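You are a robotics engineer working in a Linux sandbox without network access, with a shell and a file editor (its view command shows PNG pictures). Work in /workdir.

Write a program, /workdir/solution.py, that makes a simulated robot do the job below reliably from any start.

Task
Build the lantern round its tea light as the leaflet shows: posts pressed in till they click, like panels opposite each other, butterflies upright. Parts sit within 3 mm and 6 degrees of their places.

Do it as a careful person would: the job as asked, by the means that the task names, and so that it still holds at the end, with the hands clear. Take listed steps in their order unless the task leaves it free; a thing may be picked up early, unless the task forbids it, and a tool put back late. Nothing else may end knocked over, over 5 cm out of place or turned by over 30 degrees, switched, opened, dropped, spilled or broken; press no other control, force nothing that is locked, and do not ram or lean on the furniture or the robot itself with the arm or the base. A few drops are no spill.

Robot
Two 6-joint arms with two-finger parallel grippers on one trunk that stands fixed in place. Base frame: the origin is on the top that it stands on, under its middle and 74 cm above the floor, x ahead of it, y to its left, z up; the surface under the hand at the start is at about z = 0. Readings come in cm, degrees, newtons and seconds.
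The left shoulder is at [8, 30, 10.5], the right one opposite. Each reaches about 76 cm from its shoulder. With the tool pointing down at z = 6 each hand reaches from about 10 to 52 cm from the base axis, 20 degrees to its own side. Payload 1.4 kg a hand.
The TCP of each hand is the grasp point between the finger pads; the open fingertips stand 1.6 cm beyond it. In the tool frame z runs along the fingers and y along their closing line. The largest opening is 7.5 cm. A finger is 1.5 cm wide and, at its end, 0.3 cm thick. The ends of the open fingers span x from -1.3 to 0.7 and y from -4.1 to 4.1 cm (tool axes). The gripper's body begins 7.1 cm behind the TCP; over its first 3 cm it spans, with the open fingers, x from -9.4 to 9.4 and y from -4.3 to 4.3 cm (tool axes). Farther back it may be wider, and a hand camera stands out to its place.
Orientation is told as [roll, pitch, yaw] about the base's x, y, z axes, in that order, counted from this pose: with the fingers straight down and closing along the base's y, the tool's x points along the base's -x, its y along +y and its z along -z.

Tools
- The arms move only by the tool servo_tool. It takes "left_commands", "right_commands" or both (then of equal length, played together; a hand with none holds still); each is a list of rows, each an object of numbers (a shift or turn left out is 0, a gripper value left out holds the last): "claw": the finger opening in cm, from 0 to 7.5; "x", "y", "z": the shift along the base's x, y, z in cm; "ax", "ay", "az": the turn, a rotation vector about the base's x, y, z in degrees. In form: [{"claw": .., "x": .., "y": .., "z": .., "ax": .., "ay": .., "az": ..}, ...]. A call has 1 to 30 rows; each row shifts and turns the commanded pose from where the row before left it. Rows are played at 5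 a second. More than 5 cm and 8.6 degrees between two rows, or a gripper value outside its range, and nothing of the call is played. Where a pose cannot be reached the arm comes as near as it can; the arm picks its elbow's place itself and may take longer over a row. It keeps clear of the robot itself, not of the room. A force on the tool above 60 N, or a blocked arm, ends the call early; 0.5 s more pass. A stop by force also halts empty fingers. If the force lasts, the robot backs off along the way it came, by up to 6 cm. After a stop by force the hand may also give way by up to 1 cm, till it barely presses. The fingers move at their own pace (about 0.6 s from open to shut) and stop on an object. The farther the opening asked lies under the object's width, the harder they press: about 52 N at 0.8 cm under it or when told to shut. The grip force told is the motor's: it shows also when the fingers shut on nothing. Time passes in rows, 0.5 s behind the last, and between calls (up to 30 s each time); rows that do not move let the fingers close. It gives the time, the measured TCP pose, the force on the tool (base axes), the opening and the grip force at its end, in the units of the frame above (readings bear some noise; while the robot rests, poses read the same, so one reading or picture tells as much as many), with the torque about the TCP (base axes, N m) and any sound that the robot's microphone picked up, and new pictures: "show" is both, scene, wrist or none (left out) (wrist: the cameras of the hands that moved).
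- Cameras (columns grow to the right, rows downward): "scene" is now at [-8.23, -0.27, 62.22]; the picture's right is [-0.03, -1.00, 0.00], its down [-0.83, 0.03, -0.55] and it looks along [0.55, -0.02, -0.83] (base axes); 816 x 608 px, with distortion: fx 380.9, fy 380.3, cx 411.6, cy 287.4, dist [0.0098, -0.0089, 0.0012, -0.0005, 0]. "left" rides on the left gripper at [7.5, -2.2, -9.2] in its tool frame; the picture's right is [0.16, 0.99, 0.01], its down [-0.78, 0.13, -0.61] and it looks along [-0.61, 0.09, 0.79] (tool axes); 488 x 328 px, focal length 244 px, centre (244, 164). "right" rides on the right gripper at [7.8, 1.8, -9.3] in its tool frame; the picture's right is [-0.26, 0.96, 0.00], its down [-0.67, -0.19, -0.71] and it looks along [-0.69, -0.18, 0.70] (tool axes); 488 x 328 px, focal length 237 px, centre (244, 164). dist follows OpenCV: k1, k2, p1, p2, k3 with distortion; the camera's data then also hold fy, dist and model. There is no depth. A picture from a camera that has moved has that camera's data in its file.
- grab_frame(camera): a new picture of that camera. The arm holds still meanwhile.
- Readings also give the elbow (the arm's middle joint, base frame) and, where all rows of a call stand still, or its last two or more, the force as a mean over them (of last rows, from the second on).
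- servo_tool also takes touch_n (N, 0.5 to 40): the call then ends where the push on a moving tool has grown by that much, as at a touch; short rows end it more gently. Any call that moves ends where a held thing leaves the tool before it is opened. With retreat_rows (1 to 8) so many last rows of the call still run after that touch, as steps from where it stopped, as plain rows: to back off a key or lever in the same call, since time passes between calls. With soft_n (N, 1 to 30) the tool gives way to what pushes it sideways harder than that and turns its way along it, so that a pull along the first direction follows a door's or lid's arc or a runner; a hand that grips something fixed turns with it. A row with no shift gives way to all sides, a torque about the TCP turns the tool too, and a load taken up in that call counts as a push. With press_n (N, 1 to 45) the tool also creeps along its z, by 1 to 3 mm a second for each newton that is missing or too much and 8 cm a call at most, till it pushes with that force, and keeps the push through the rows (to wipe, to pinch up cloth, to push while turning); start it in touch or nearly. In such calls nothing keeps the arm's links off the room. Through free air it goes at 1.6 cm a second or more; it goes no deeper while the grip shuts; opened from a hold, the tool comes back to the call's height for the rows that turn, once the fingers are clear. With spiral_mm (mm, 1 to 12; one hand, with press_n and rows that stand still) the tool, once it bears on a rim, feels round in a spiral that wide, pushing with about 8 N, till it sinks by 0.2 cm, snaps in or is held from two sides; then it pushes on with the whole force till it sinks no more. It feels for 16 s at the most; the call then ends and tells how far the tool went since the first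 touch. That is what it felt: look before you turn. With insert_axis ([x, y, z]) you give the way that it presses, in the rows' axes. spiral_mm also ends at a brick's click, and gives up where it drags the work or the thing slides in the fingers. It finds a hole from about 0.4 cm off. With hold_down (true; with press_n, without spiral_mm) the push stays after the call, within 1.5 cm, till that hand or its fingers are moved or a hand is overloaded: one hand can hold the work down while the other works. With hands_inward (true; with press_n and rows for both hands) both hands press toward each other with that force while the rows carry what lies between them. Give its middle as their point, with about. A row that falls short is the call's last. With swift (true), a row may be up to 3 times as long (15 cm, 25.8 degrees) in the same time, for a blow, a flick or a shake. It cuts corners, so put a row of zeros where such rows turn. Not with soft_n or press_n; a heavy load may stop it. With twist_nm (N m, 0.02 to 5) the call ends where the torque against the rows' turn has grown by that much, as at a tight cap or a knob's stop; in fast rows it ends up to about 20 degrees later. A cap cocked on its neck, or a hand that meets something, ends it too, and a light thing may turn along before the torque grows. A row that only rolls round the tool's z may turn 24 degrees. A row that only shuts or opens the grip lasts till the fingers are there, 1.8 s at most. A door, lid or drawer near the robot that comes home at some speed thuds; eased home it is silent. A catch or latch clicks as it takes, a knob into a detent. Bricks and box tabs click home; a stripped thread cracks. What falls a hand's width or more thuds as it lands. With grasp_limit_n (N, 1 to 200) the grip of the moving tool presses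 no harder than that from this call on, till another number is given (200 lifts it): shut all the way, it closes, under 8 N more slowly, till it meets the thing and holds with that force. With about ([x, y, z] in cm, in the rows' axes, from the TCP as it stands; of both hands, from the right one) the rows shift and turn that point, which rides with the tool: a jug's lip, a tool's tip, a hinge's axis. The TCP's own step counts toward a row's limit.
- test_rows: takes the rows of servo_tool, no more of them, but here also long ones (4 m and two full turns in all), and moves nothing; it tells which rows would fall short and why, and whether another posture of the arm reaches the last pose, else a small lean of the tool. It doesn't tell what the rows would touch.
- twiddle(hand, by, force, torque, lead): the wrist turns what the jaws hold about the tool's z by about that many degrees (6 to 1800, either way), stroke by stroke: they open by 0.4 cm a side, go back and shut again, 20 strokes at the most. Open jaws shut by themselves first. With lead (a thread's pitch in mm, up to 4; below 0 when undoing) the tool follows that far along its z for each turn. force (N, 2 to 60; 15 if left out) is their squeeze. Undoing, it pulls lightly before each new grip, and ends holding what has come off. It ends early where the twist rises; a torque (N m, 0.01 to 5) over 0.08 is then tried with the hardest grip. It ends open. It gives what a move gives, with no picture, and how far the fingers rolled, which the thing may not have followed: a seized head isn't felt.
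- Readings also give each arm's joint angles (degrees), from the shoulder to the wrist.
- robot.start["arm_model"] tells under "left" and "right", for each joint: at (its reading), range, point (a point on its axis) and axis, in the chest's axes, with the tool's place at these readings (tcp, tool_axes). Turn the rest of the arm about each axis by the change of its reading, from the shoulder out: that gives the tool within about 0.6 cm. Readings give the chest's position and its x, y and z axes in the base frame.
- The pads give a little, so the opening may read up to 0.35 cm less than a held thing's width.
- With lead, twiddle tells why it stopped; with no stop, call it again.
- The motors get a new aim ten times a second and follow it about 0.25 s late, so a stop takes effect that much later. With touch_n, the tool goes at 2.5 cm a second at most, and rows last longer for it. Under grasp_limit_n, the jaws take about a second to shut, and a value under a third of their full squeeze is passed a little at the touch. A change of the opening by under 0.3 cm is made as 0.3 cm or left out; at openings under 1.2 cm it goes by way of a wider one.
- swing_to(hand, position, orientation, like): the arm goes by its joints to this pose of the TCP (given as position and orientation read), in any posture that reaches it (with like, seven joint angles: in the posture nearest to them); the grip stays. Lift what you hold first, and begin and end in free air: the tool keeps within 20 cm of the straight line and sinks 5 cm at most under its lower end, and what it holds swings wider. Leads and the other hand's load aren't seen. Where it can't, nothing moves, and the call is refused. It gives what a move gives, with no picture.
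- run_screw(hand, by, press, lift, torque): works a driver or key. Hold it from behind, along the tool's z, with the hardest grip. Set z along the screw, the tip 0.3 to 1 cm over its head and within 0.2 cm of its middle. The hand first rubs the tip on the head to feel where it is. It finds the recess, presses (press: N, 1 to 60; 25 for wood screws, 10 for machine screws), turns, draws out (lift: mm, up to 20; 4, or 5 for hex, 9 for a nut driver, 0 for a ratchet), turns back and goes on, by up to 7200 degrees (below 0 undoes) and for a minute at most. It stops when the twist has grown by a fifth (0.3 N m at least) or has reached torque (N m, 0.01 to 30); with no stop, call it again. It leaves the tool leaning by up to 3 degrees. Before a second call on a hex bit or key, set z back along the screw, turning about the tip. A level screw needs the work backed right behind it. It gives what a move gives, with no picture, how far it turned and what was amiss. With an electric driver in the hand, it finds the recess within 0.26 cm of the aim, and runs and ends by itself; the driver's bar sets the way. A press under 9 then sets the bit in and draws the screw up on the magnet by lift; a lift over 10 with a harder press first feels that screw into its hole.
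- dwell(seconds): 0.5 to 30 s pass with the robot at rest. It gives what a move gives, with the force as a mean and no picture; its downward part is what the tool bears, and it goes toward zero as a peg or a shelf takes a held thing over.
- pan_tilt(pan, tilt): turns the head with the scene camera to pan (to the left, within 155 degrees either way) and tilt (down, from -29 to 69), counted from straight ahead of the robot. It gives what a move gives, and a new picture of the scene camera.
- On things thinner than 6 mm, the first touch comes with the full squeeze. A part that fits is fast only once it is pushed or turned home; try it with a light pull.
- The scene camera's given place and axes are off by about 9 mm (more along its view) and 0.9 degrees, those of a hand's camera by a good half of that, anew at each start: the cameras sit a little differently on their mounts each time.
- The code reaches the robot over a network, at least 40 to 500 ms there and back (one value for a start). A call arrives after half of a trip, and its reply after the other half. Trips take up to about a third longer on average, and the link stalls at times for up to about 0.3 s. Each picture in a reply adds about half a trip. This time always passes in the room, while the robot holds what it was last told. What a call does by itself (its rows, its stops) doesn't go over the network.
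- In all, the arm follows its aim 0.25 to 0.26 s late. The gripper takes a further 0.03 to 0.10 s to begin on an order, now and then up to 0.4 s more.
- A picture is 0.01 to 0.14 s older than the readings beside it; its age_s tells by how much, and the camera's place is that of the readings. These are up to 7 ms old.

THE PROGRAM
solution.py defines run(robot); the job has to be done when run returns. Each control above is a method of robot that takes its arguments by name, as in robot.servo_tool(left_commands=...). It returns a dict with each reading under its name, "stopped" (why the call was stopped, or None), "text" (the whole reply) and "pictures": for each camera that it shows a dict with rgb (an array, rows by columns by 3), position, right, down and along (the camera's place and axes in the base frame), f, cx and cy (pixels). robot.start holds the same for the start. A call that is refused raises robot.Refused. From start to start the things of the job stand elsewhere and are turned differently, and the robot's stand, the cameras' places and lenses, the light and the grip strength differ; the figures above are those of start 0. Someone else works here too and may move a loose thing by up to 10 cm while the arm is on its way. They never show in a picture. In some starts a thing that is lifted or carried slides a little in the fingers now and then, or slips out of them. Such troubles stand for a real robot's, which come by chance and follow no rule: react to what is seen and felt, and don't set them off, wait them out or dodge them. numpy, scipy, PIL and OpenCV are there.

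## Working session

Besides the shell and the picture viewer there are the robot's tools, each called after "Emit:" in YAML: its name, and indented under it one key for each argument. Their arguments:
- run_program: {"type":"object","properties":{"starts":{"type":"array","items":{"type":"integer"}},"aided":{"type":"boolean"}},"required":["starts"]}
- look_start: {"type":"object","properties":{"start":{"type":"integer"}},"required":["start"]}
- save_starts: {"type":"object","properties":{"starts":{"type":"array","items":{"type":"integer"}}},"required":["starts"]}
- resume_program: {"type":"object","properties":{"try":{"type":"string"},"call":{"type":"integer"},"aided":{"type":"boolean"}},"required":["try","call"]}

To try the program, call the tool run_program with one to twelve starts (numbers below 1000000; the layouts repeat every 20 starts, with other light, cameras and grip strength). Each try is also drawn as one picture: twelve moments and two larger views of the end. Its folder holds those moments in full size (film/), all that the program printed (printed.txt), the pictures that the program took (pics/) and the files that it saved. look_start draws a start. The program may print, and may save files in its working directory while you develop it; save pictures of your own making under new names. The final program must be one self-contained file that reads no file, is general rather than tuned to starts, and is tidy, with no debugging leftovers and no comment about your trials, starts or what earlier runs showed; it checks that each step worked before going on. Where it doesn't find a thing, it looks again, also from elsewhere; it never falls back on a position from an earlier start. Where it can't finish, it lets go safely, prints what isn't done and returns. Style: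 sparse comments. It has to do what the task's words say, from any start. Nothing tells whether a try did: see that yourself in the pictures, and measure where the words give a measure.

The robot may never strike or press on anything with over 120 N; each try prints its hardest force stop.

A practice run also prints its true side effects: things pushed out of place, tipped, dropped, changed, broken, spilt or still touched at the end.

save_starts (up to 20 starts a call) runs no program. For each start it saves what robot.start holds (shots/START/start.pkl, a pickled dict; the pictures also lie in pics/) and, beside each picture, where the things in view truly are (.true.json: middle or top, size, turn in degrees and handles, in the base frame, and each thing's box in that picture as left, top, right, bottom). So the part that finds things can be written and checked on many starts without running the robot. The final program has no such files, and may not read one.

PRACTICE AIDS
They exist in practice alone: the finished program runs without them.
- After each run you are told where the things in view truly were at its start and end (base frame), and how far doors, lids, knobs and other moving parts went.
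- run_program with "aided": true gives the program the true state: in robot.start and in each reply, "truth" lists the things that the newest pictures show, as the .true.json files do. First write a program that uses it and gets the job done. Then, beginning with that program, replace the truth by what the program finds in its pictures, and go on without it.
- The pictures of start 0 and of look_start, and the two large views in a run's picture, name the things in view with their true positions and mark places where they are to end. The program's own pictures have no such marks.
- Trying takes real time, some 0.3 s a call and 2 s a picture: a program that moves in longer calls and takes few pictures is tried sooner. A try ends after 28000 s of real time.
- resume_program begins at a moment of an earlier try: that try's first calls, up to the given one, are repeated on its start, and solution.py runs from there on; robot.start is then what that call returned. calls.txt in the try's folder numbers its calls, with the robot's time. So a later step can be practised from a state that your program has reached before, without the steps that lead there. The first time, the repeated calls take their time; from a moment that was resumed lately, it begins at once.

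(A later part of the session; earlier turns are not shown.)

```bash
cd /workdir && cat src/things.py
```

```text
# ---------------------------------------------------------------- the things of the kit

BASE_TOP, SOCKET = 1.41, 3.64
POST_LENGTH, POST_HALF = 9.6, 0.648
PEG_LENGTH, PEG_HALF = 0.89, 0.36
POST_TOP = BASE_TOP + POST_LENGTH - PEG_LENGTH
PANEL_HALF = np.array([3.3, 0.1, 4.125])
EAVES, KNOB = 4.52, 0.95
PAD = np.array([-0.25, 0, 0.5])
TIP = np.array([0, 0, 1.6])


def quartered(edges):
    return np.vstack([apply(turned(yaw), edges) for yaw in (0, 90, 180, 270)])


def pinch(at, lean, pad=PAD):
    """The tool's pose in which this point of its fingers is at that place."""
    return tool_pose(at, 0, lean) @ shift(-pad)


class Thing:
    """A rigid thing at pose T, k times its nominal size, with the parts that stand in it.

    Its solids are boxes (middle, half sizes). It is searched for at its turns, in steps of one cell;
    spread tells how far (3 shifts, 3 turns) a fit may then move it.
    """

    solids = ()
    turns, cell = (0,), 0.2
    spread = (0.5, 0.5, 0.002, 0.01, 0.01, 4)

    def __init__(self, T, k=1.0):
        self.T, self.k = T, k
        self.parts = []

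    def edges(self, eye):
        """Pairs of a picture's feature and the edges that show in it, in the thing's frame."""
        return []

    def marks(self, eye):
        """Pairs of a feature and of points (brighter, darker) that tell the thing from afar."""
        marks = []
        for feature, edges in self.edges(eye):
            pairs = []
            for a, b, c in edges:
                across = unit(c - a - unit(b - a) * ((c - a) @ unit(b - a))) * 1.6 * self.cell
                n = min(8, int(norm(b - a) / (5 * self.cell)) + 1)
                pairs += [[p + across, p - across] for p in np.linspace(a, b, 2 * n + 1)[1::2]]
            marks.append((feature, np.array(pairs)))
        return marks

    def boxes(self, margin=0.0, T=None):
        T = self.T if T is None else T
        return [(T @ shift(np.multiply(at, self.k)), np.multiply(half, self.k) + margin) for at, half in self.solids]

    def move(self, T):
        for part in self.parts:
            part.T = T @ inv(self.T) @ part.T
        self.T = T

    def scan(self, view, span, turns=None, count=1, T=None, tilts=((0, 0),)):
        """Slides and turns the thing about T; gives the best scores with their poses."""
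        T, turns = self.T if T is None else T, turns or self.turns
        poses = [pose(rot([*tilt, 0]) @ rot(Z * turn) @ T[:3, :3], T[:3, 3]) for turn in turns for tilt in tilts]
        marks = [[(feature, pair) for feature, pairs in self.marks(apply(inv(P), view.eye) / self.k)
                  for pair in apply(P, pairs * self.k) - T[:3, 3]] for P in poses]
        n = int(span / self.cell)
        rim = 2 + int(max(np.abs(pair[:, :2]).max() for row in marks for _, pair in row) / self.cell)
        cells = np.stack(np.mgrid[-n - rim:n + rim + 1, -n - rim:n + rim + 1], -1) @ [X, Y]

        @lru_cache(None)
        def plane(feature, level):
            uv = view.project(T[:3, 3] + (cells + Z * level) * self.cell)
            clear = view.inside(uv) & (sample(view.hidden, uv) < 0.5)
            return np.where(clear, sample(getattr(view, feature), uv), np.nan)

        def patch(feature, offset):
            i, j, level = np.round(offset / self.cell).astype(int)
            return plane(feature, level)[rim + i:rim + i + 2 * n + 1, rim + j:rim + j + 2 * n + 1]

        scores = np.zeros((len(poses), 2 * n + 1, 2 * n + 1), np.float32)
        for index, row in enumerate(marks):
            for feature, (bright, dark) in row:
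                step = np.nan_to_num(patch(feature, bright) - patch(feature, dark), copy=False)
                scores[index] += step / (np.abs(step) + 20)
            scores[index] /= len(row)
        best, found = scores.max(0), []
        for _ in range(count):
            i, j = np.unravel_index(np.argmax(best), best.shape)
            found.append((best[i, j], shift(cells[rim + i, rim + j] * self.cell) @ poses[scores[:, i, j].argmax()]))
            cv2.circle(best, (int(j), int(i)), 12, -1, -1)
        return found

    def fit(self, views, T, hiding=(), spread=None, reaches=(4, 3, 2, 1.5, 1.5), pivot=(0, 0, 0), scaling=1e-5):
        """Draws the thing's edges, begun at T, onto the pictures; the result holds the pose T and size k."""
        def place(x):
            return T @ shift(pivot) @ pose(rot(x[3:6]), x[:3]) @ inv(shift(pivot))

        def hiders(x):
            own = [box for part in self.parts for box in part.boxes(-0.03, place(x) @ inv(self.T) @ part.T)]
            return [*hiding, *self.boxes(-0.08, place(x)), *own]

        sights = [Sight(view, lambda x, edges=edges: apply(place(x), edges * x[6]), getattr(view, feature), hiders)
                  for view in views for feature, edges in self.edges(apply(inv(T), view.eye) / self.k)]
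        fit = Fit(sights, np.r_[np.zeros(6), self.k], [*(spread or self.spread), scaling], reaches)
        fit.T, fit.k = place(fit.x), fit.x[6]
        return fit


class Leaflet(Thing):
    name = "leaflet"
    turns, cell, likely = range(-40, 41, 2), 0.5, 0.42
    LEAN = pose(rot(Y * 29.5), 0)
    RIM = [[0, 20.2, 14], [0, 20.2, 0], [0, 0, 0], [0, -20.2, 0], [0, -20.2, 14]]

    def edges(self, eye):
        edges = apply(self.LEAN, outline(self.RIM)[:4])
        return [("blue", edges), ("grey", edges)]

    def boxes(self, margin=0.0, T=None):
        return [((self.T if T is None else T) @ self.LEAN @ shift([5, 0, 15]), np.array([5, 22, 15]) + margin)]


class Lantern(Thing):
    name = "base"
    solids = [([0, 0, BASE_TOP / 2], [5, 5, BASE_TOP / 2])]
    turns, level, likely = range(-44, 46, 4), 0, 0.3

    def edges(self, eye):
        posts = [inv(self.T) @ part.T for part in self.parts if isinstance(part, Post)]
        sockets = [outline(CORNERS * 0.39 + corner * SOCKET + Z * BASE_TOP, -1) for corner in CORNERS
                   if all(corner @ T[:3, 3] < SOCKET for T in posts)]
        edges = [("pale", np.vstack([outline(CORNERS * 5 + Z * BASE_TOP), *sockets]))]
        if eye[2] > POST_TOP + 7:
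            edges += [("blue", apply(pose(T[:3, :3], T[:3, 3] / self.k), Post.TOP)) for T in posts]
        return edges


class Rack(Thing):
    name = "rack"
    solids = [([0, 0, 0.6], [6.72, 8.44, 0.6]), ([-2.32, 0, 1.7], [3.9, 6.7, 0.5])]
    turns, cell, level, likely = range(0, 360, 4), 0.3, 0, 0.42
    ROWS = (-6.05, -2.02, 2.02, 6.05)

    def edges(self, eye):
        return [("wood", silhouette(eye, block(*self.solids[0])))]

    def rows(self, kind):
        if not self.parts:
            return self.ROWS
        return [(inv(self.T) @ part.T)[1, 3] / self.k for part in self.parts if isinstance(part, kind)]

    def marks(self, eye):
        dyed = [[[x, y, 8.8], [4.56, y + x / 4, 1.2]] for y in self.rows(Panel) for x in (-5.1, -3.2, -1.4, 0.5)]
        tops = [[[4.56, y, 9.96], [4.56 + x, y, 9.96]] for y in self.rows(Post) for x in (-1.2, 1.2)]
        stocked = [(feature, np.array(pairs)) for feature, pairs in (("dyed", dyed), ("blue", tops)) if pairs]
        return super().marks(eye) + stocked

    def stock(self, view):
        """Notes its posts and panels; the two most teal of these are the butterfly panels."""
        slots = [self.T @ shift(np.array([-2.32, y, 9.3]) * self.k) for y in self.ROWS]
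        band = np.linspace([-2.4, 0, -0.8], [2.4, 0, -0.8], 15)
        slots.sort(key=lambda T: np.median(sample(view.tint[..., 0], view.project(apply(T, band)))))
        self.parts = [Panel(T, self.k, colour) for T, colour in zip(slots, ("purple", "purple", "teal", "teal"))]
        self.parts += [Post(self.T @ shift(np.array([4.56, y, 9.96]) * self.k), self.k) for y in self.ROWS]


class Part(Thing):
    """A thing to be built in; T is at the middle of its top.

    It meets its seat's mouth at rise above the seat, is dipped in by dip, and is in once it has sunk by bite.
    It is aimed within leeway, and may be off by slides in the fingers and by play in its seat.
    While it is held, the camera looks at its cue, or past it through windows (shares of the picture's width).
    """

    likeness, lookalikes = (0, 90, 180, 270), (0,)
    span, tilts, reaches = 1.3, ((0, 0),), (4, 3, 2, 1.5, 1.5)
    squeeze, lift, glides = 200, 2.5, (0,)
    cue, windows, afar = np.zeros(3), (), 30
    leeway = (0.04, 0.04, 0.1, 0.4, 0.4, 0.4)

    def __init__(self, T, k):
        super().__init__(T, k)
        self.sighting = self.origin = self.lying = None
        self.clicked = False

    @property
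    def foot(self):
        return shift(-Z * self.height * self.k)

    @property
    def alike(self):
        """The turns of its frame that leave it as it is."""
        return [turned(yaw) for yaw in self.likeness]

    def outline(self):
        return np.vstack([apply(T, box_points(half, 1.6)) for T, half in self.boxes(T=np.eye(4))])

    def held(self):
        """The model by which the hand's camera sees it between the fingers."""
        return self

    def pad(self, view, T):
        return apply(inv(T) @ view.tool, PAD)

    def swung(self, view, T):
        pad = self.pad(view, T)
        return [T @ shift(pad) @ pose(rot(Y * angle), 0) @ shift(-pad) for angle in range(-15, 16)]

    def slips(self, view):
        """Groups of poses that it may have slipped to, each after how much better they must fit to be believed."""
        return [(0.025, [T @ shift([slant * slide, 0, slide]) for T in self.swung(view, self.T)
                         for slide in np.arange(-2.1, 0.5, 0.15) for slant in (-0.25, 0, 0.25)])]

    def in_hand(self, view, hiding):
        """Fits it as it hangs between the pads, where it may have slid or swung from T."""
        def fitted(T):
            return self.fit([view], T, hiding, self.slides, pivot=self.pad(view, T))

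        sights = [Sight(view, lambda T, edges=edges: apply(T, edges * self.k), blur(getattr(view, feature), 1.2))
                  for feature, edges in self.edges(apply(inv(self.T), view.eye) / self.k)]
        for sight in sights:
            sight.lay(self.T)
        best = fitted(self.T)
        for doubt, poses in self.slips(view):
            if best.share + doubt < 1:
                poses.sort(key=lambda T: -sum(sight.support(T).sum() for sight in sights))
                moved = best_fit(map(fitted, poses[:3]))
                trace("slips", doubt, best.share, moved.share)
                best = moved if moved.share > best.share + doubt else best
        return best

    def convinces(self, fit, view):
        return fit.share > 0.6 and fit.count >= 15

    def spot(self, view, span, hiding):
        """Finds the part near where it is thought to be; tells whether it did."""
        likeliest = self.scan(view, span, tilts=self.tilts)[0][1]
        starts = [likeliest @ turned(yaw) for yaw in self.lookalikes] + [self.T]
        fit = best_fit(self.fit([view], T, hiding, reaches=self.reaches) for T in starts)
        trace("spot", self.name, fit.share, fit.count, gap(fit.T, self.T))
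        if not self.convinces(fit, view):
            return False
        self.T = min((fit.T @ turn for turn in self.alike), key=lambda T: norm(gap(T, self.T)))
        return True

    def confirm(self, view, hiding):
        """Tells whether the part is still where it was seen; with that earlier view, its distance is measured too."""
        before = self.T[:3, 3]
        if not self.spot(view, 1.3, hiding):
            return False
        if self.sighting:
            ray = unit(self.T[:3, 3] - view.eye)
            slant, off = np.cross([ray, before - self.T[:3, 3]], unit(before - self.sighting.eye))
            crossing = shift(ray * (slant @ off) / (slant @ slant + 0.01)) @ self.T
            fit = self.fit([self.sighting, view], crossing, hiding, (0.5, 0.5, 0.6, *self.spread[3:]), self.reaches)
            trace("stereo", fit.share, norm(slant), gap(crossing, self.T)[:3], gap(fit.T, self.T))
            self.sighting = view
            if fit.share > 0.65:
                self.T = fit.T
        return True


class Post(Part):
    name = "post"
    solids = [([0, 0, -POST_LENGTH / 2], [POST_HALF, POST_HALF, POST_LENGTH / 2])]
    turns, cell, level, likely = range(0, 90, 9), 0.07, POST_LENGTH, 0.66
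    spread, reaches = (0.3, 0.3, 0.002, 0.01, 0.01, 6), (2.5, 2, 1.5, 1.5)
    height, width, opening, lift = POST_LENGTH, 1.28, 2.8, 4.0
    rise, dip, bite = PEG_LENGTH, 0.45, 0.25
    cue = -Z * 11
    leeway = (0.035, 0.035, 0.1, 0.6, 0.6, 0.8)
    play = (0.2, 0.2, 0.05, 0.01, 0.01, 3)
    TOP = quartered([[[0.64, 0.27, 0], [0.64, 0.64, 0], [0.3, 0.3, 0]],
                     [[0.27, 0.64, 0], [0.64, 0.64, 0], [0.3, 0.3, 0]],
                     [[0.3, 0.27, 0], [0.64, 0.27, 0], [0.6, 0.6, 0]],
                     [[0.27, 0.3, 0], [0.27, 0.64, 0], [0.6, 0.6, 0]],
                     [[0.3, -0.27, 0], [0.3, 0.27, 0], [0, 0, 0]]])

    def edges(self, eye):
        return [("blue", self.TOP)] + (self.flanks(eye) if self.sighting else [])

    def marks(self, eye):
        return super().marks(eye)[:1]

    def flanks(self, eye):
        edges = silhouette(eye, block(-Z * 3.5, [POST_HALF, POST_HALF, 3.5]))
        return [("colour", edges[edges[:, 0, 2] != edges[:, 1, 2]])]

    def confirm(self, view, hiding):
        flanks = PostFlanks(self.T, self.k)
        return super().confirm(view, hiding) or flanks.fit([view], self.T, hiding, reaches=(1.5,)).share > 0.6

    def held(self):
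        return HeldPost(self.T, self.k)

    def fallen(self):
        return LyingPost(self)

    def grips(self):
        """Poses of the tool in the part's frame, each after its cost."""
        return [(abs(lean - 15) / 15 + (3 - depth) / 1.5, pinch(-Z * depth, lean))
                for lean in (5, 15, 22, 30, 38) for depth in (3, 2.2)]


class PostFlanks(Post):
    spread = (0.03, 0.03, 0.002, 0.3, 0.3, 0.5)

    def edges(self, eye):
        return self.flanks(eye)


class HeldPost(Post):
    solids = ()
    slides = (0.05, 0.04, 0.02, 0.4, 0.5, 0.5)

    def edges(self, eye):
        o, p, end, neck = POST_HALF, PEG_HALF, -POST_LENGTH, PEG_LENGTH - POST_LENGTH
        back = -X if abs(eye[1]) > 1.5 * o else Z
        lines = [([o, o, neck] + 1.3 * back, [o, o, neck], Y), ([o, o, neck], [o, p + 0.1, neck], -Z),
                 ([p, p, end] + 0.4 * back, [p, p, end], Y), ([p, p, end], [p, -p, end], -Z),
                 ([p, -p, end], [p, -p, end + 0.4], -Y), ([o, -0.26, neck], [o, -o, neck], -Z),
                 ([o, -o, neck], [o, -o, neck + 1.5], -Y)]
        rounded = np.array([[a, b, a + 0.1 * out] for a, b, out in lines]) - X * 0.05
        return [("pale", rounded * [*np.sign(eye[:2]), 1])]

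    def slide(self, view):
        """How far it has slid up from T, told by where the dark line of its groove ends."""
        near = np.sign(apply(inv(self.T), view.eye))
        z = np.arange(self.pad(view, self.T)[2] - 1.5, 2, 0.02)
        lines = [[POST_HALF * near[0], y * near[1], 0] for y in (-0.42, 0.02, 0.42)] + z[:, None, None] * Z
        light = sample(view.light, view.project(apply(self.T, lines * self.k)))
        groove = np.clip(light[:, ::2] - light[:, 1:2], -0.1, 0.1).mean(1)
        return z[np.argmax(np.cumsum(groove - 0.04))] * self.k + 0.04

    def slips(self, view):
        return [(0.2, self.swung(view, self.T))]


class Panel(Part):
    """Where the hand has no room to follow, it is let glide down the last of its grooves."""

    solids, likeness = [(-Z * PANEL_HALF, PANEL_HALF)], (0, 180)
    turns, cell = range(-8, 9, 2), 0.1
    spread = (0.3, 0.3, 0.002, 3, 0.01, 3)
    height, width, opening, lift = 2 * PANEL_HALF[2], 0.2, 2.3, 4.2
    rise, dip, bite = POST_TOP - BASE_TOP, 0.7, 0.5
    glides = (0, 0.7, 1.4, 2.1, 2.8, 3.5)
    cue = np.array([-3.6, 0, -8.9])
    play = (0.04, 0.2, 0.3, 1, 0.3, 2)
    RIM = np.vstack([s * np.array([[3.3, 0, 3.9], [3.08, 0, 4.125], [-3.08, 0, 4.125], [-3.3, 0, 3.9]])
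                     for s in (1, -1)]) - Z * PANEL_HALF

    def __init__(self, T, k, colour):
        super().__init__(T, k)
        self.colour, self.name = colour, colour + " panel"

    def edges(self, eye):
        return [(self.colour, silhouette(eye, np.vstack([self.RIM + Y * 0.1, self.RIM - Y * 0.1])))]

    def held(self):
        return HeldPanel(self.T, self.k, self.colour)

    def fallen(self):
        return LyingPanel(self)

    def grips(self):
        return [(abs(lean - 10) / 15 + abs(depth - 3.2) / 2 + abs(along) / 3, pinch([along, 0, -depth], lean))
                for lean, depth, along in product((2, 10, 16, 22, 29, 36, 44), (2.2, 3.2, 4.4), (-2.2, -1.2, 0))]


class HeldPanel(Panel):
    """Seen edge-on, its face mirrors the surroundings; the near rim and its bright upper chamfer stand out."""

    solids = ()
    slides = (0.07, 0.04, 0.2, 0.4, 0.3, 0.5)

    def edges(self, eye):
        foot, knee, top = self.RIM[[7, 0, 1]] * [np.sign(eye[0]), 1, 1]
        sides = [[foot + Y * y, knee + Y * y, foot] for y in (0.1, -0.1)]
        tip, *chamfer = [[a + Y * 0.1, a - Y * 0.1, b] for a, b in ((foot, knee), (knee, top), (top, knee))]
        return super().edges(eye) + [(self.colour, np.array(sides + [tip] * 6)), ("blue", np.array(chamfer * 5))]

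    def slips(self, view):
        slid = [self.T @ shift(Z * z) for z in np.arange(-2.4, 1.5, 0.06)]
        return [(0.025, slid), (0.09, [swung for T in slid for swung in self.swung(view, T)])]


class TeaLight(Part):
    name = "tea light"
    solids, likeness = [([0, 0, -0.75], [1.5, 1.5, 0.75])], range(0, 360, 6)
    level, likely, span = 2.5, 0.58, 3
    spread = (0.5, 0.5, 0.6, 0.01, 0.01, 0.01)
    height, width, opening, squeeze = 1.5, 3.6, 5.2, 8
    rise, dip, bite = 0.5, 0.4, 0.22
    windows, afar = (0.5,), 16
    leeway = (0.05, 0.05, 0.12, 1, 1, 5)
    slides = (0.1, 0.04, 0.1, 0.4, 2, 0.01)
    play = (0.2, 0.2, 0.2, 0.01, 0.01, 3)
    RIM = outline(circle(1.79, -0.07, 20))

    def edges(self, eye):
        return [("blue", self.RIM)]

    def marks(self, eye):
        rim = super().marks(eye)[0][1]
        wall = [[0.5 * p * [1, 1, 0], p] for p in circle(1.8, -0.8) if unit(p[:2]) @ unit(eye[:2]) > 0.3]
        return [("blue", rim), ("grey", rim[::2]), ("pale", np.vstack([rim * [[0.4], [1.05]], wall, wall]))]

    def convinces(self, fit, view):
        """From close by, the dark wick tells it from the base's empty ring, and that it is the right way up."""
        middle = sample(view.light, view.project(apply(fit.T, box_points([0.45, 0.45, 0], 0.06))))
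        far = norm((view.tool - fit.T)[:3, 3]) > 4.5
        return super().convinces(fit, view) and (far or np.median(middle) - middle.min() > 0.045)

    def held(self):
        return ShadedTeaLight(self.T, self.k)

    def grips(self):
        return [(abs(lean - 3) / 8, pinch(-Z * self.k, lean, TIP))
                for lean in (-37, -31, -24, -16, -7, 3, 12, 22, 30, 35, 39, 42)]


class ShadedTeaLight(TeaLight):
    def edges(self, eye):
        return [("colour", self.RIM)]


class Roof(Part):
    name = "roof"
    solids = [([0, 0, -4.93], [4.71, 4.71, 0.42]), ([0, 0, -4], [3.1, 3.1, 0.55]),
              ([0, 0, -2.9], [1.44, 1.44, 0.53]), ([0, 0, -1.1], [0.95, 0.95, 1.1])]
    turns, level, likely, span = range(0, 90, 6), 6.36, 0.42, 3
    tilts = [(a, b) for a in range(-10, 11, 5) for b in range(-10, 11, 5) if a * a + b * b < 150]
    spread, reaches = (0.5, 0.5, 0.7, 4, 4, 4), (7, 5, 4, 3, 2, 1.5)
    height, width, opening = 5.36, 1.85, 3.8
    rise, dip, bite = 0.74, 0.55, 0.33
    windows = (0.15, 0.85)
    leeway = (0.04, 0.04, 0.12, 0.5, 0.5, 0.5)
    slides = (0.2, 0.1, 0.2, 2, 3, 2)
    play = spread
    SLOPE = unit([3.265, 0, -2.15])
    DOTS = np.array([[2.59, y, 1.396 - EAVES] for y in (-1.15, 0, 1.15)])

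    def edges(self, eye):
        eaves, top, ring = CORNERS * 4.71 - Z * EAVES, CORNERS * 1.445 + Z * (2.15 - EAVES), circle(0.25, 0, 8)
        dots = np.vstack([outline(dot + ring[:, :1] * self.SLOPE + ring[:, 1:2] * Y, -1) for dot in self.DOTS])
        frame = np.vstack([outline(eaves), outline(top), np.stack([eaves, top, 0 * top], 1)])
        return [("colour", frame), ("pale", quartered(dots))]

    def marks(self, eye):
        side = unit(np.cross(eye, Z))
        disc = circle(1, 0, 12)[:, :2] @ [side, unit(np.cross(eye, side))]
        knob = np.stack([0.45 * disc, 1.45 * disc], 1) - Z * KNOB
        eaves = quartered([[[4.1, y, 0.4 - EAVES], [5.5, y, -EAVES]] for y in (-3.3, -1.1, 1.1, 3.3)])
        dots = quartered([[dot + 0.65 * s * self.SLOPE, dot] for dot in self.DOTS for s in (1, -1)])
        marks = [("teal", knob), ("pale", knob[:, ::-1]), ("grey", eaves)]
        return marks + [("pale", dots)] if norm(eye) < 45 else marks

    def grips(self):
        return [(abs(lean - 10) / 10, pinch(-Z * KNOB * self.k, lean)) for lean in (-8, 2, 10, 18, 27, 36)]


class Lying(Part):
    """A part that has fallen over; z is normal to its upper face, and x points to its top."""

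    likeness, lookalikes = (0,), (0, 180)
    turns, cell = range(0, 180, 6), 0.25
    spread, reaches = (0.6, 0.6, 0.8, 10, 10, 6), (8, 6, 4, 3, 2, 1.5)

    def __init__(self, part):
        super().__init__(shift(part.T[:3, 3]), part.k)
        self.part, self.name, self.origin = part, "fallen " + part.name, self.T

    @property
    def standing(self):
        """The part's own frame in this one."""
        return pose(self.AXES, np.array([self.part.height / 2, 0, -self.height / 2]) * self.k)

    def grips(self):
        return [(abs(lean) / 12 + (x + 2.9), upright([x, 0, 0.3 - self.height], yaw) @ pinch([0, 0, 0], lean, TIP))
                for lean, x, yaw in product((-20, -10, 0, 10, 20, 30), (-2.9, -2.2, -1.5, 0.5, 2.8), (0, 180))]


class LyingPost(Lying):
    solids = [(-Z * POST_HALF, [POST_LENGTH / 2, POST_HALF, POST_HALF])]
    level, likely = 2.3, 0.58
    tilts = [(0, 0), (12, 0), (-12, 0), (0, 12), (0, -12)]
    spread = (0.6, 0.6, 0.8, 2, 8, 6)
    height, width, opening = 2 * POST_HALF, Post.width, Post.opening
    AXES = np.array([-Z, Y, X]).T

    def edges(self, eye):
        end, neck = POST_LENGTH / 2, PEG_LENGTH - POST_LENGTH / 2
        face = outline([[neck, -POST_HALF, 0], [end, -POST_HALF, 0], [end, POST_HALF, 0], [neck, POST_HALF, 0]])[:3]
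        peg = outline([[neck, PEG_HALF, 0], [-end, PEG_HALF, 0], [-end, -PEG_HALF, 0], [neck, -PEG_HALF, 0]])[:3]
        return [("blue", np.vstack([face, face[1:2], face[1:2]] + [peg + Z * (PEG_HALF - POST_HALF)] * 3))]

    def marks(self, eye):
        sides = [[[x, 0.4 * s, 0], [x, 1.3 * s, -0.6]] for x in np.linspace(-4, 4, 6) for s in (1, -1)]
        ends = [[[4.3 * s, y, 0], [5.6 * s, y, -0.6]] for y in (-0.3, 0.3) for s in (1, -1)]
        return [(feature, np.array(sides + ends)) for feature in ("blue", "grey")]


class LyingPanel(Lying):
    solids = [(-Z * 0.1, PANEL_HALF[[2, 0, 1]])]
    level, likely = 1.2, 0.45
    tilts = [(a, b) for a in range(-51, 52, 17) for b in range(-51, 52, 17) if a * a + b * b < 3000]
    height, width, opening, squeeze = 0.2, 2 * PANEL_HALF[0], 7.5, 15
    AXES = np.array([Y, Z, X]).T
    DOTS = np.array([[x, 0.78 * n, 0] for x in (3.3, -3.3) for n in range(-3, 4)])
    WINGS = [outline(circle(radius, 0) + [x, y, 0])[:8] * [1, s, 1]
             for x, y, radius in ((1.55, 1.72, 0.8), (-1.5, 1.36, 0.6)) for s in (1, -1)]

    def __init__(self, part):
        super().__init__(part)
        self.likeness, self.motif = ((0,), self.WINGS) if part.colour == "teal" else ((0, 180), [])

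    def edges(self, eye):
        white = [outline(circle(0.17, 0, 4) + dot) for dot in self.DOTS] + self.motif
        return [(self.part.colour, outline(CORNERS * PANEL_HALF[[2, 0, 1]])), ("pale", np.vstack(white))]

    def marks(self, eye):
        rim = np.array([[3.7, y, 0] for y in (-2.4, 0, 2.4)] + [[x, 2.9, 0] for x in (-3, -1, 1, 3)])
        rim = np.stack([rim, rim + np.array([X] * 3 + [Y] * 4)], 1)
        motif = np.array([[[2.7, 2.6 * s, 0], [1.45, 1.45 * s, 0]] for s in (1, -1)])
        dots = np.stack([self.DOTS, self.DOTS * [0.86, 1, 1]], 1)
        marks = [(self.part.colour, np.vstack([rim, -rim, motif, -motif]))]
        return marks + [("pale", dots[::2])] if norm(eye) < 28 else marks
```

```bash
cd /workdir && cat src/arm.py; cat src/dev.py; cat src/drop1.py; cat build.sh
```

```text
# ---------------------------------------------------------------- moving an arm

MAST = [([0, 0, 0], [5.7, 5.7, 4]), ([0, 0, 0], [4, 4, 11]), ([-8, 0, 30], [10, 4, 36])]


class Failed(Exception):
    """A step that did not work."""


@lru_cache(None)
def hand_points(*openings):
    points = []
    for z in (1.6, 1.0, 0.4, -0.3, -1.1, -2, -3, -4.2, -5.6):
        back = -0.45 - 0.87 * (1.6 - z)
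        thick = np.interp(z, [-5, -1.24, 1.6], [2.3, 0.73, 0.28])
        points += [[x, s * (opening / 2 + y), z] for x in np.linspace(back, 0.55, 2 + int(-back))
                   for y in (0, thick) for s in (1, -1) for opening in openings]
    return np.vstack([points, box_points([9.4, 4.3, 0], 1.5) - Z * 7.1,
                      box_points([10.2, 5, 1.2], 3.5) + [0.8, 0, -11.3]])


class Arm:
    """Drives one arm by its joints, allowing for their friction."""

    DRAG = np.array([0.35, 0.75, 0.9, 0.7, 0.7, 0.7])
    BREAKAWAY = np.array([1.2, 1.7, 1.9, 1.2, 1.0, 1.3])
    YIELD = np.array([0.45, 0.8, 0.8, 0.45, 0.45, 0.45])
    STIFFNESS = np.array([80.0, 80, 80, 10, 10, 10])
    SUBSETS = (np.arange(1, 64)[:, None] >> np.arange(6)) % 2 > 0

    def __init__(self, robot, hand, mat):
        self.robot, self.hand, self.side, self.mat = robot, hand, SIDE[hand], mat
        read = read_pose(robot.start, hand)
        self.lens = View(robot.grab_frame(camera=hand)["pictures"][hand])
        self.model = Calibration(self.side, inv(read) @ self.lens.told)
        self.q = self.aim = inverse(self.side, read)
        self.lead = np.outer([-1, 1], self.DRAG)
        self.breakaway = np.outer([1, 1], self.BREAKAWAY)
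        self.claw = 7.5
        self.load = np.zeros((0, 3))
        self.offers = None
        self.drift = np.inf
        self.refused = []
        self.heard = ""
        self.note(robot.start)

    @property
    def tool(self):
        return self.model.tool(self.q)

    @property
    def parking(self):
        return self.model.stand @ tool_pose([26, 44 * self.side, 17], 30 * self.side, 12)

    @property
    def parked(self):
        return self.model.joints(self.parking)

    @property
    def mast(self):
        return [(self.model.stand @ shift(at), half) for at, half in MAST]

    @property
    def clicked(self):
        return "snap" in self.heard or "click" in self.heard

    @property
    def slack(self):
        """The command that leaves every joint where it is."""
        return self.q + self.lead.mean(0)

    def bearing(self, point):
        return np.degrees(np.arctan2(point[1] - 30 * self.side, point[0] - 6))

    def rates(self, point, q=None):
        """How a point of the tool moves and turns with each joint."""
        q = self.q if q is None else q
        return (carry(self.model.tool(q)[:3, :3] @ point) @ np.kron(np.eye(2), self.model.stand[:3, :3])
                @ jacobian(self.side, q + self.model.x[:6]))

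    def frames(self, points, margin):
        """Whether points given in the tool's frame fall within the hand camera's picture."""
        self.lens.T = self.model.mount
        return self.lens.inside(self.lens.project(points), margin).all()

    def note(self, reply, way=()):
        q = inverse(self.side, read_pose(reply, self.hand))
        q = np.delete(reply[self.hand + "_joint angles"], 2) if q is None else q
        for step in np.diff([self.q, *way[:-1], q], axis=0):
            self.model.moved(step)
        self.q, self.reply = q, reply
        self.opening = reply[self.hand + "_opening"]
        self.force = np.array(reply.get(self.hand + "_mean force", reply[self.hand + "_force"]))
        self.heard += reply["text"].lower()

    def play(self, aims, way=(), **options):
        """Plays joint commands, a row each (more where one is too long); tells whether all ran."""
        rows, steps = [], []
        for a, b in zip([self.aim, *aims], aims):
            g = gap(forward(self.side, b), forward(self.side, a))
            n = int(max(norm(g[:3]) / 4.5, norm(g[3:]) / 8)) + 1
            between = np.linspace(a, b, n + 1)
            for p, q in zip(between, between[1:]):
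                g = gap(forward(self.side, q), forward(self.side, p))
                rows.append(dict(zip(("x", "y", "z", "ax", "ay", "az", "claw"), map(float, [*g, self.claw]))))
                steps.append(q)
        for k in range(0, len(rows), 30):
            reply = self.robot.servo_tool(**{self.hand + "_commands": rows[k:k + 30]}, **options)
            short = re.search(r"out of reach.*?row (\d+)", reply["text"])
            if reply["stopped"] or short:
                trace("STOP", reply["stopped"], short and reply["text"][short.start():][:170])
                self.note(reply)
                self.aim = self.q if reply["stopped"] else [self.aim, *steps[k:]][int(short[1]) - 1]
                self.refused += [self.q] * bool(short)
                self.drift = np.inf
                return False
            self.aim = steps[k:k + 30][-1]
            self.drift += 1
        self.note(reply, way)
        return True

    def follow(self, way):
        """Goes through the joint angles, each joint's command leading by what its friction takes."""
        way = np.array(way)
        speed = np.diff([self.q, *way], axis=0)
        sense = np.clip(speed / 0.05, -1, 1) * (np.ptp([self.q, *way], axis=0) > 0.25)
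        aims = way + self.lead.mean(0) + sense * np.diff(self.lead, axis=0)[0] / 2
        if not self.play([*aims, aims[-1]], way):
            return False
        last = speed[-4:]
        for j in np.nonzero((np.abs(last.sum(0)) > 1.5) & (np.abs(sense[-4:].mean(0)) > 0.99))[0]:
            k = int(last[-1, j] > 0)
            self.lead[k, j] += 0.3 * np.clip(self.aim[j] - self.q[j] - self.lead[k, j], -0.5, 0.5)
        return True

    def anchor(self):
        """Resets the robot's command, which drifts from aim call by call; for free air only."""
        T = forward(self.side, self.aim)
        angles = Rotation.from_matrix(T[:3, :3] @ DOWN).as_euler("xyz", degrees=True)
        self.note(self.robot.swing_to(hand=self.hand, position=T[:3, 3].tolist(), orientation=angles.tolist(),
                                      like=np.insert(self.aim, 2, 0).tolist()))
        self.drift = 0

    def room(self, q, boxes, openings=(), laden=True):
        """The least distance between the boxes and the arm with its load."""
        places, _, T = chain(self.side, q + self.model.x[:6])
        hand = np.vstack([hand_points(*openings or [round(max(self.opening, self.claw), 1)])] + [self.load] * laden)
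        points = apply(T, hand)
        limbs = np.vstack([np.linspace(places[2], places[3], 7), places[4], apply(T, [-4.4, 0, -12.5])])
        far = clearance(apply(self.model.stand, np.vstack([points, limbs])), boxes)
        far[len(points):] -= 4.5
        trunk = np.vstack([np.linspace(places[1], places[2], 12)[:-2], places[0] - Z * 3, places[0] - Z * 8])
        body, camera = points[hand[:, 0] < 1.5], apply(T, self.model.told_mount[:3, 3] + [0.3, 0, -2.8])
        return min(far.min(), norm(body[:, None] - trunk).min() - 5.7, norm(camera - trunk).min() - 6.9)

    def boxes(self, q=None, opening=None):
        q, half = self.q if q is None else q, (self.opening if opening is None else opening) / 2
        places, turns, T = chain(self.side, q + self.model.offsets(q))
        boxes = [(T @ shift([0.5, 0, -10]), [10, 4.5, 3]), (T @ shift([-4.4, 0, -15]), [3.5, 3.5, 5]),
                 (T @ pose(rot(Y * 41), [-2.7, 0, -3.3]), [1.5, half + 0.8, 5.2]),
                 (T @ shift([-1.5, 0, -4.8]), [2.1, half + 2.3, 2.4]), (shift(places[0] - Z * 3), [4.3, 4.3, 7.5])]
        for a, b in zip(places[1:4], places[2:5]):
            axes = np.array([unit(b - a), turns[1], np.cross(unit(b - a), turns[1])]).T
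            boxes.append((pose(axes, (a + b) / 2), [norm(b - a) / 2 + 3, 4, 5]))
        return [(self.model.stand @ T, np.add(half, 0.5)) for T, half in boxes]

    def spaced(self, stops):
        way = []
        for a, b in zip(stops, stops[1:]):
            g = np.abs(jacobian(self.side, (a + b) / 2) @ (b - a))
            n = int(max(norm(g[:3]) / 2.0, norm(g[3:]) / 6, np.abs(b - a).max() / 6)) + 1
            way += list(np.linspace(a, b, n + 1)[1:])
        return way

    def route(self, goal, boxes):
        """The shortest of some raised and drawn-in ways that keeps clear of the boxes."""
        ends = [self.room(q, boxes) for q in (self.q, goal)]
        tips = [forward(self.side, q)[:3, 3] for q in (self.q, goal)]
        lifts = [[0, -up - back, 1.2 * back, min(up, 18) * bool(len(self.load)) - 0.3 * back, 0, 0]
                 for up in (0, 6, 13, 22, 34) for back in (0, 12, 25, -15)]
        raised = [np.minimum(q + np.array(lifts), np.maximum(q, HIGH - 2.5)) for q in (self.q, goal)]
        ways = [[self.q, a, b, goal] for a, b in product(*raised)]
        ways.sort(key=lambda w: np.abs(np.diff(w, axis=0))[:, 1:3].sum() + norm(w[1] - w[0]) + norm(w[3] - w[2]))
        best = (-99.0, None)
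        for stops in ways:
            if min(map(joint_room, stops[1:3])) < min(2, joint_room(self.q), joint_room(goal)):
                continue
            way, worst = self.spaced([q for q, p in zip(stops, [None] + stops) if p is None or norm(q - p) > 0]), 0.0
            for q in way:
                tip = forward(self.side, q)[:3, 3]
                need = min(2.0, *(end - 0.3 + 0.1 * norm(tip - p) for end, p in zip(ends, tips)))
                worst = min(worst, self.room(q, boxes) - need)
                if worst < best[0]:
                    break
            if worst >= 0:
                return way
            best = max(best, (worst, way), key=first)
        if best[0] < -1.0:
            raise Failed(f"the {self.hand} arm has no clear way")
        return best[1]

    def reach(self, T):
        q = None if T is None else self.model.joints(T)
        if joint_room(q) < 0.5:
            raise Failed(f"a pose is out of the {self.hand} arm's reach")
        return q

    def travel(self, T, boxes):
        if self.drift > 20:
            self.anchor()
        goal = self.reach(T)
        way = [self.q] + self.route(goal, boxes)
        easing = [goal + (way[-2] - goal) * share for share in (0.45, 0.15, 0)]
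        if not self.follow(way[1:-1] + easing):
            raise Failed(f"the {self.hand} arm was stopped on its way")

    def line(self, T, step=0.6):
        start = self.tool
        g = gap(T, start)
        n = int(max(norm(g[:3]) / step, norm(g[3:]) / 3)) + 2
        offset = self.q - self.reach(start) if joint_room(self.q) > 1 else 0
        return self.follow([self.reach(nudge(start, g * k / n)) + offset for k in range(1, n + 1)])

    def tap(self, dq):
        """Moves joints by a fraction of a degree, with a brief push that just breaks them loose."""
        before, rest, at = self.q, self.slack, ((dq > 0).astype(int), np.arange(6))
        dq = np.clip(dq, -0.8, 0.8)
        push = np.sign(dq) * self.breakaway[at] + dq / self.YIELD
        if not self.play([rest, rest + push, rest + dq, rest + dq]):
            return False
        went = (self.q - before) * np.sign(dq)
        short = np.where(went < 0.025, np.abs(dq) + 0.08, np.abs(dq) - went) * (dq != 0)
        self.breakaway[at] = np.clip(self.breakaway[at] + 0.5 * short / self.YIELD, 0.4, 3.0)
        return True

    def trim(self, T, point, leeway):
        """Taps till the tool's point is as at T, within the leeway (3 shifts, 3 turns)."""
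        def expected_miss(dq):
            scatter = 0.08 * self.YIELD * (dq != 0) + 0.15 * np.abs(dq)
            return np.sum((miss - J @ dq) ** 2) + np.sum((J * scatter) ** 2)

        for _ in range(14):
            miss = gap(T @ shift(point), self.tool @ shift(point)) / leeway
            J = self.rates(point) / np.array(leeway)[:, None]
            plans = [np.linalg.solve((J * s).T @ (J * s) + 0.3 * np.eye(6), (J * s).T @ miss) for s in self.SUBSETS]
            if np.abs(miss).max() < 1 or not self.tap(min(plans, key=expected_miss)):
                return

    def nod(self, angles):
        """Moves the shoulder alone, so that friction holds the other joints exactly where they are."""
        rest = self.slack
        return self.play([rest + np.eye(6)[1] * angle for angle in angles])

    def beyond(self, q, point, force):
        """The command with which the tool's point, held up at q, pushes straight down with that force."""
        torque = -np.degrees(self.rates(point, q)[2]) / 100 * force
        return q + self.lead.mean(0) + np.degrees(torque / self.STIFFNESS)

    def hampered(self, T, point):
        """How far a hard push at T would take the command beyond what the robot allows."""
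        aim = self.beyond(self.model.joints(T), point, 48)
        return max(0, 0.5 - self.room(aim, self.mast, [1], False), -joint_room(aim) / 3)

    def bear(self, q, point, force):
        aim = np.clip(q - self.q + self.beyond(self.q, point, force), LOW + 0.3, HIGH - 0.3)
        trace_push(self, force)
        return self.play([*np.linspace(self.aim, aim, 4)[1:], aim, aim])

    def relax(self):
        self.play(list(np.linspace(self.aim, self.slack, 4)[1:]))

    def grip(self, opening, force=200):
        self.claw = opening
        self.play([self.slack] * 7, grasp_limit_n=force)

    def look(self, landmark=None):
        self.play([self.slack], show="wrist")
        view = View(self.reply["pictures"][self.hand])
        if not self.model.ready and not len(self.load):
            self.model.see_fingers(view, self.opening)
        view.T, view.tool = self.model.mount, np.eye(4)
        view.hidden = hand_mask(view, self.opening)
        self.model.place(view, self.q, self.mat, landmark)
        trace_view(self, view)
        return view




import pickle,time,traceback
np.set_printoptions(linewidth=250,suppress=True,precision=2)
LOG=[];OUT=[None];PUSH=[];JOB=[None]
def trace(*a):
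    if OUT[0]: print(*[round(float(x),2) if isinstance(x,(float,np.floating)) else x for x in a],file=OUT[0],flush=True)
_vi=View.__init__
def _init(self,p): _vi(self,p);self.pic=p
View.__init__=_init
_bi=Bench.__init__
def _binit(self,r): JOB[0]=self;_bi(self,r)
Bench.__init__=_binit
def trace_view(arm,v):
    j=JOB[0];th=[(type(t).__name__,t.name,t.T.copy(),t.k,w.name) for w in j.things for t in (w,*w.parts)]
    o=dict(pic=v.pic,T=v.T,things=th,hold=getattr(j,'hold',None),located=v.located)
    if arm: o.update(hand=arm.hand,mount=arm.model.mount,open=arm.opening,q=arm.q,truth=arm.reply.get('truth'))
    LOG.append(o);trace('view',len(LOG)-1,arm.hand if arm else 'scene',v.located,arm.reply['t'] if arm else '')
def trace_push(arm,f):
    PUSH.append((arm.side,arm.aim,arm.q,arm.force,arm.reply[arm.hand+'_moment'],f))
    trace('push',f,arm.force,arm.tool[:3,3],[l for l in arm.reply['text'].split('\n') if l.startswith('heard')])
_run=run
def run(robot):
    OUT[0]=open('out.txt','w');t=time.process_time()
    try: _run(robot)
    except Exception: trace(traceback.format_exc());print(traceback.format_exc()[-150:])
    finally: trace('cpu',time.process_time()-t);pickle.dump(LOG,open('log.pkl','wb'));pickle.dump(PUSH,open('push.pkl','wb'))
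PLAYS=[];_play=Arm.play
def _pl(self,aims,way=(),**o):
    import sys
    q=self.q;r=_play(self,aims,way,**o)
    PLAYS.append((self.side,sys._getframe(1).f_code.co_name,self.reply['t'],q,self.q,np.array(aims[-4:]),self.lead.copy(),self.breakaway.copy(),len(LOG)));return r
Arm.play=_pl
_run2=run
def run(robot):
    _run2(robot);pickle.dump(PLAYS,open('plays.pkl','wb'))


def _run(robot):
    b=Builder(robot);b.survey();rng=np.random.default_rng(int(abs(robot.start['left_position'][0])*1000));k=b.lantern.k
    posts=[p for p in b.rack.parts if isinstance(p,Post)];pans=[p for p in b.rack.parts if isinstance(p,Panel)];D=[]
    sock=shift((CORNERS[0]*SOCKET+Z*POST_TOP)*k);side=shift(np.array([0,SOCKET,BASE_TOP+Panel.height])*k)
    for parts,seat,key in (([b.tea_light],shift(Z*2.9),'light'),([posts[1]],sock,'post'),([posts[2]],sock,'post'),([pans[3]],side,'teal'),([pans[0]],side,'purple'),([b.roof],shift(Z*14.7),'lantern roof')):
        try:
            b.take(*b.choose(b.source(parts),seat));arm,part=b.busy,b.held
            way=arm.route(arm.reach(b.vantage(arm,apply(b.lantern.T,Z*2.9),part.afar)),b.obstacles(arm))
            n=int(rng.integers(1,len(way)+1));arm.follow(way[:n]);z=(arm.tool@b.hold@part.foot)[:3,3]
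            arm.grip(part.width+0.6);b.held,arm.load=None,np.zeros((0,3));arm.line(shift(Z*4)@arm.tool);b.park(arm)
            r=robot.grab_frame(camera='scene');v=b.overview();LOG[-1]['truth']=r['truth'];i=len(LOG)-1
            z0=[t for t in robot.start['truth'] if t['name'].endswith('base')][0]['foot_top_z'][0]
            old=[t['centre'] for t in robot.start['truth']]+[d[1]['centre'] for d in D]
            new=[t for t in r['truth'] if key in t['name'] and min(norm(np.subtract(t['centre'],c)) for c in old)>0.9]
            trace('FELL',key,z,[(t['centre'],t['tilt'],np.subtract(t['foot_top_z'],z0)) for t in new])
            for t in new[:1]:
                c=np.array(t['centre'])-Z*z0;D.append((i,t))
                for turn in (40,-40): b.close_up(c,23,turn)
        except (Failed,robot.Refused) as e: trace('TROUBLE',e)
    pickle.dump(D,open('drops.pkl','wb'));b.leave()
#!/bin/bash
cd /workdir
cat src/{kin,view,calib,fit,things,arm,job}.py > /tmp/all.py
if [ "$1" = final ]; then grep -vE '^\s*trace(_[a-z]+)?\(' /tmp/all.py > solution.py; else cat /tmp/all.py src/dev.py ${1:+src/$1.py} > solution.py; fi
python3 -c "import solution" && wc -l solution.py
```

```bash
cd /workdir && ls; cat mont1.py; ls -d runs/034* 2>/dev/null || ls -d */034*
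```

```text
a1.py
a2.py
a3.py
a4.py
a5.py
a6.py
a7.py
a8.py
build.sh
dl.py
e1.py
e2.py
ed.py
final_v10.py
final_v9.py
held.pkl
lib.py
lint.py
mont1.py
mont2.py
mont3.py
out.txt
pics
plot.py
posts.pkl
repro.py
runs
s1.py
s2.py
seg.sh
shots
slides.pkl
solution.py
src
src_v1
src_v10
src_v2
src_v3
src_v4
src_v5
src_v6
src_v7
src_v8
src_v9
start0
survey.py
t1.py
t10.py
t11.py
t12.py
t13.py
t14.py
t15.py
t16.py
t17.py
t18.py
t19.py
t2.py
t20.py
t21.py
t22.py
t23.py
t24.py
t25.py
t26.py
t27.py
t28.py
t29.py
t3.py
t30.py
t31.py
t32.py
t33.py
t34.py
t35.py
t36.py
t37.py
t38.py
t39.py
t4.py
t40.py
t41.py
t42.py
t43.py
t44.py
t45.py
t46.py
t47.py
t48.py
t49.py
t5.py
t50.py
t51.py
t52.py
t53.py
t54.py
t55.py
t56.py
t57.py
t58.py
t6.py
t7.py
t70.py
t71.py
t72.py
t73.pkl
t73.py
t74.py
t75.py
t8.py
t9.py
v
v1.py
v2.py
v3.py
v4.py
import sys,glob,cv2,numpy as np
out,run=sys.argv[1:3];ims=[]
for n in sys.argv[3:]:
    f=sorted(glob.glob(f'runs/{run}/pics/{n}_*.png'))[0]
    im=cv2.resize(cv2.imread(f),(640,430));cv2.putText(im,n,(5,25),0,0.9,(0,255,255),2);ims.append(im)
while len(ims)%2: ims.append(ims[0]*0)
cv2.imwrite(f'v/{out}.png',np.vstack([np.hstack(ims[i:i+2]) for i in range(0,len(ims),2)]))
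runs/034_start127
runs/034_start129
runs/034_start136
runs/034_start137
runs/034_start140
runs/034_start141
runs/034_start142
runs/034_start143
runs/034_start145
runs/034_start147
runs/034_start148
runs/034_start149
```

```bash
cd /workdir; ls runs/034_start147; ls runs/034_start147/pics | grep png | tr '\n' ' '; echo; sed -n 195,275p runs/034_start147/calls.txt | cut -c1-220
```

```text
calls.txt
film
film.png
pics
printed.txt
solution.py
000_left.png 000_right.png 000_scene.png 001_scene.png 002_left.png 003_right.png 004_scene.png 005_scene.png 006_scene.png 007_scene.png 013_right.png 016_right.png 019_right.png 022_right.png 023_scene.png 025_right.png 028_right.png 034_right.png 043_right.png 046_right.png 051_right.png 053_right.png 060_right.png 062_right.png 065_right.png 068_right.png 071_right.png 079_right.png 081_right.png 087_right.png 091_right.png 111_right.png 129_right.png 146_right.png 163_right.png 179_right.png 182_right.png 191_right.png 194_right.png 196_right.png 200_right.png 214_right.png 216_right.png 222_right.png 224_right.png 228_right.png 230_right.png 246_right.png 249_right.png 251_right.png 253_right.png 257_right.png 259_right.png 261_right.png 263_right.png 268_left.png 270_left.png 272_left.png 274_left.png 275_scene.png 278_scene.png 280_right.png 282_right.png 284_right.png 287_right.png 290_right.png 293_right.png 295_right.png 315_right.png 325_right.png 327_right.png 332_right.png 337_right.png 339_right.png 356_right.png 372_right.png 388_right.png 403_right.png 419_right.png 424_right.png 426_right.png 443_right.png 459_right.png 474_right.png 490_right.png 505_right.png 511_right.png 513_right.png 529_right.png 546_right.png 562_right.png 579_right.png 595_right.png 601_right.png 603_right.png 619_right.png 625_right.png 627_right.png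 629_right.png 638_right.png 639_scene.png 642_scene.png 644_right.png 648_left.png 652_right.png 655_left.png 659_right.png 662_left.png 665_left.png 667_scene.png 669_scene.png 671_right.png 675_left.png 679_right.png 682_left.png 686_right.png 689_left.png 691_left.png 694_left.png 697_right.png 700_right.png 715_right.png 717_right.png 723_right.png 727_right.png 729_right.png 737_right.png 738_scene.png 741_scene.png 743_right.png 747_left.png 752_right.png 755_left.png 758_right.png 762_left.png 764_left.png 766_scene.png 768_scene.png 770_right.png 774_left.png 778_right.png 781_left.png 784_right.png 788_left.png 791_left.png 793_scene.png 795_scene.png 797_right.png 802_left.png 806_right.png 809_left.png 812_right.png 816_left.png 818_left.png 820_scene.png 822_scene.png 824_right.png 828_left.png 833_right.png 836_left.png 839_right.png 842_left.png 845_left.png 847_scene.png 849_scene.png 851_right.png 855_left.png 859_right.png 863_left.png 866_right.png 869_left.png 872_left.png 875_scene.png 877_scene.png 879_right.png 883_left.png 887_right.png 890_left.png 893_right.png 896_left.png 898_left.png 900_scene.png 902_scene.png 904_right.png 908_left.png 913_right.png 916_left.png 919_right.png 923_left.png 925_left.png 927_scene.png 929_scene.png 931_right.png 935_left.png 939_right.png 942_left.png 945_right.png 948_left.png 951_left.png 953_scene.png 955_scene.png 957_right.png 961_left.png 965_right.png 968_left.png 971_right.png 974_left.png 976_left.png 
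195 317.9 s servo_tool
196 319.8 s servo_tool
197 321.5 s servo_tool
198 323.1 s servo_tool
199 324.8 s servo_tool
200 326.5 s servo_tool
201 328.2 s servo_tool
202 329.9 s servo_tool
203 331.6 s servo_tool
204 333.3 s servo_tool
205 334.5 s servo_tool
206 335.8 s servo_tool
207 337.9 s servo_tool
208 339.6 s servo_tool
209 340.5 s servo_tool
210 341.5 s swing_to
211 344.2 s servo_tool
212 345.1 s servo_tool
213 349.2 s servo_tool
214 350.1 s servo_tool
215 353.4 s servo_tool
216 354.2 s servo_tool
217 355.7 s servo_tool
218 357.2 s servo_tool
219 358.1 s servo_tool
220 359.7 s servo_tool
221 360.6 s servo_tool
222 362.7 s servo_tool
223 363.6 s servo_tool
224 367.0 s servo_tool
225 367.9 s servo_tool
226 372.0 s servo_tool
227 378.7 s servo_tool
228 380.4 s servo_tool
229 381.3 s servo_tool
230 383.2 s servo_tool
231 384.1 s servo_tool
232 388.1 s servo_tool
233 389.0 s servo_tool
234 393.6 s servo_tool
235 394.7 s servo_tool
236 395.1 s grab_frame
237 403.4 s servo_tool
238 405.3 s servo_tool
239 405.5 s grab_frame
240 411.0 s servo_tool
241 411.9 s servo_tool
242 414.8 s servo_tool
243 415.6 s servo_tool
244 419.5 s servo_tool
245 420.3 s servo_tool
246 421.5 s swing_to
247 425.2 s servo_tool
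248 426.1 s servo_tool
249 431.2 s servo_tool
250 432.1 s servo_tool
251 439.2 s servo_tool
252 441.1 s servo_tool
253 442.0 s servo_tool
254 444.2 s servo_tool
255 445.1 s servo_tool
256 446.9 s servo_tool
257 448.3 s servo_tool
258 449.8 s servo_tool
259 451.3 s servo_tool
260 452.8 s servo_tool
261 454.3 s servo_tool
262 455.8 s servo_tool
263 457.3 s servo_tool
264 458.8 s servo_tool
265 460.2 s servo_tool
266 461.7 s servo_tool
267 463.2 s servo_tool
268 464.7 s servo_tool
269 466.2 s servo_tool
270 472.9 s servo_tool
271 479.7 s servo_tool
272 480.8 s servo_tool
273 481.7 s servo_tool
274 483.3 s servo_tool
275 485.4 s servo_tool
```

```bash
cd /workdir && python3 mont1.py a 034_start147 200 214 216 228 230 246
```

```text
(no output)
```

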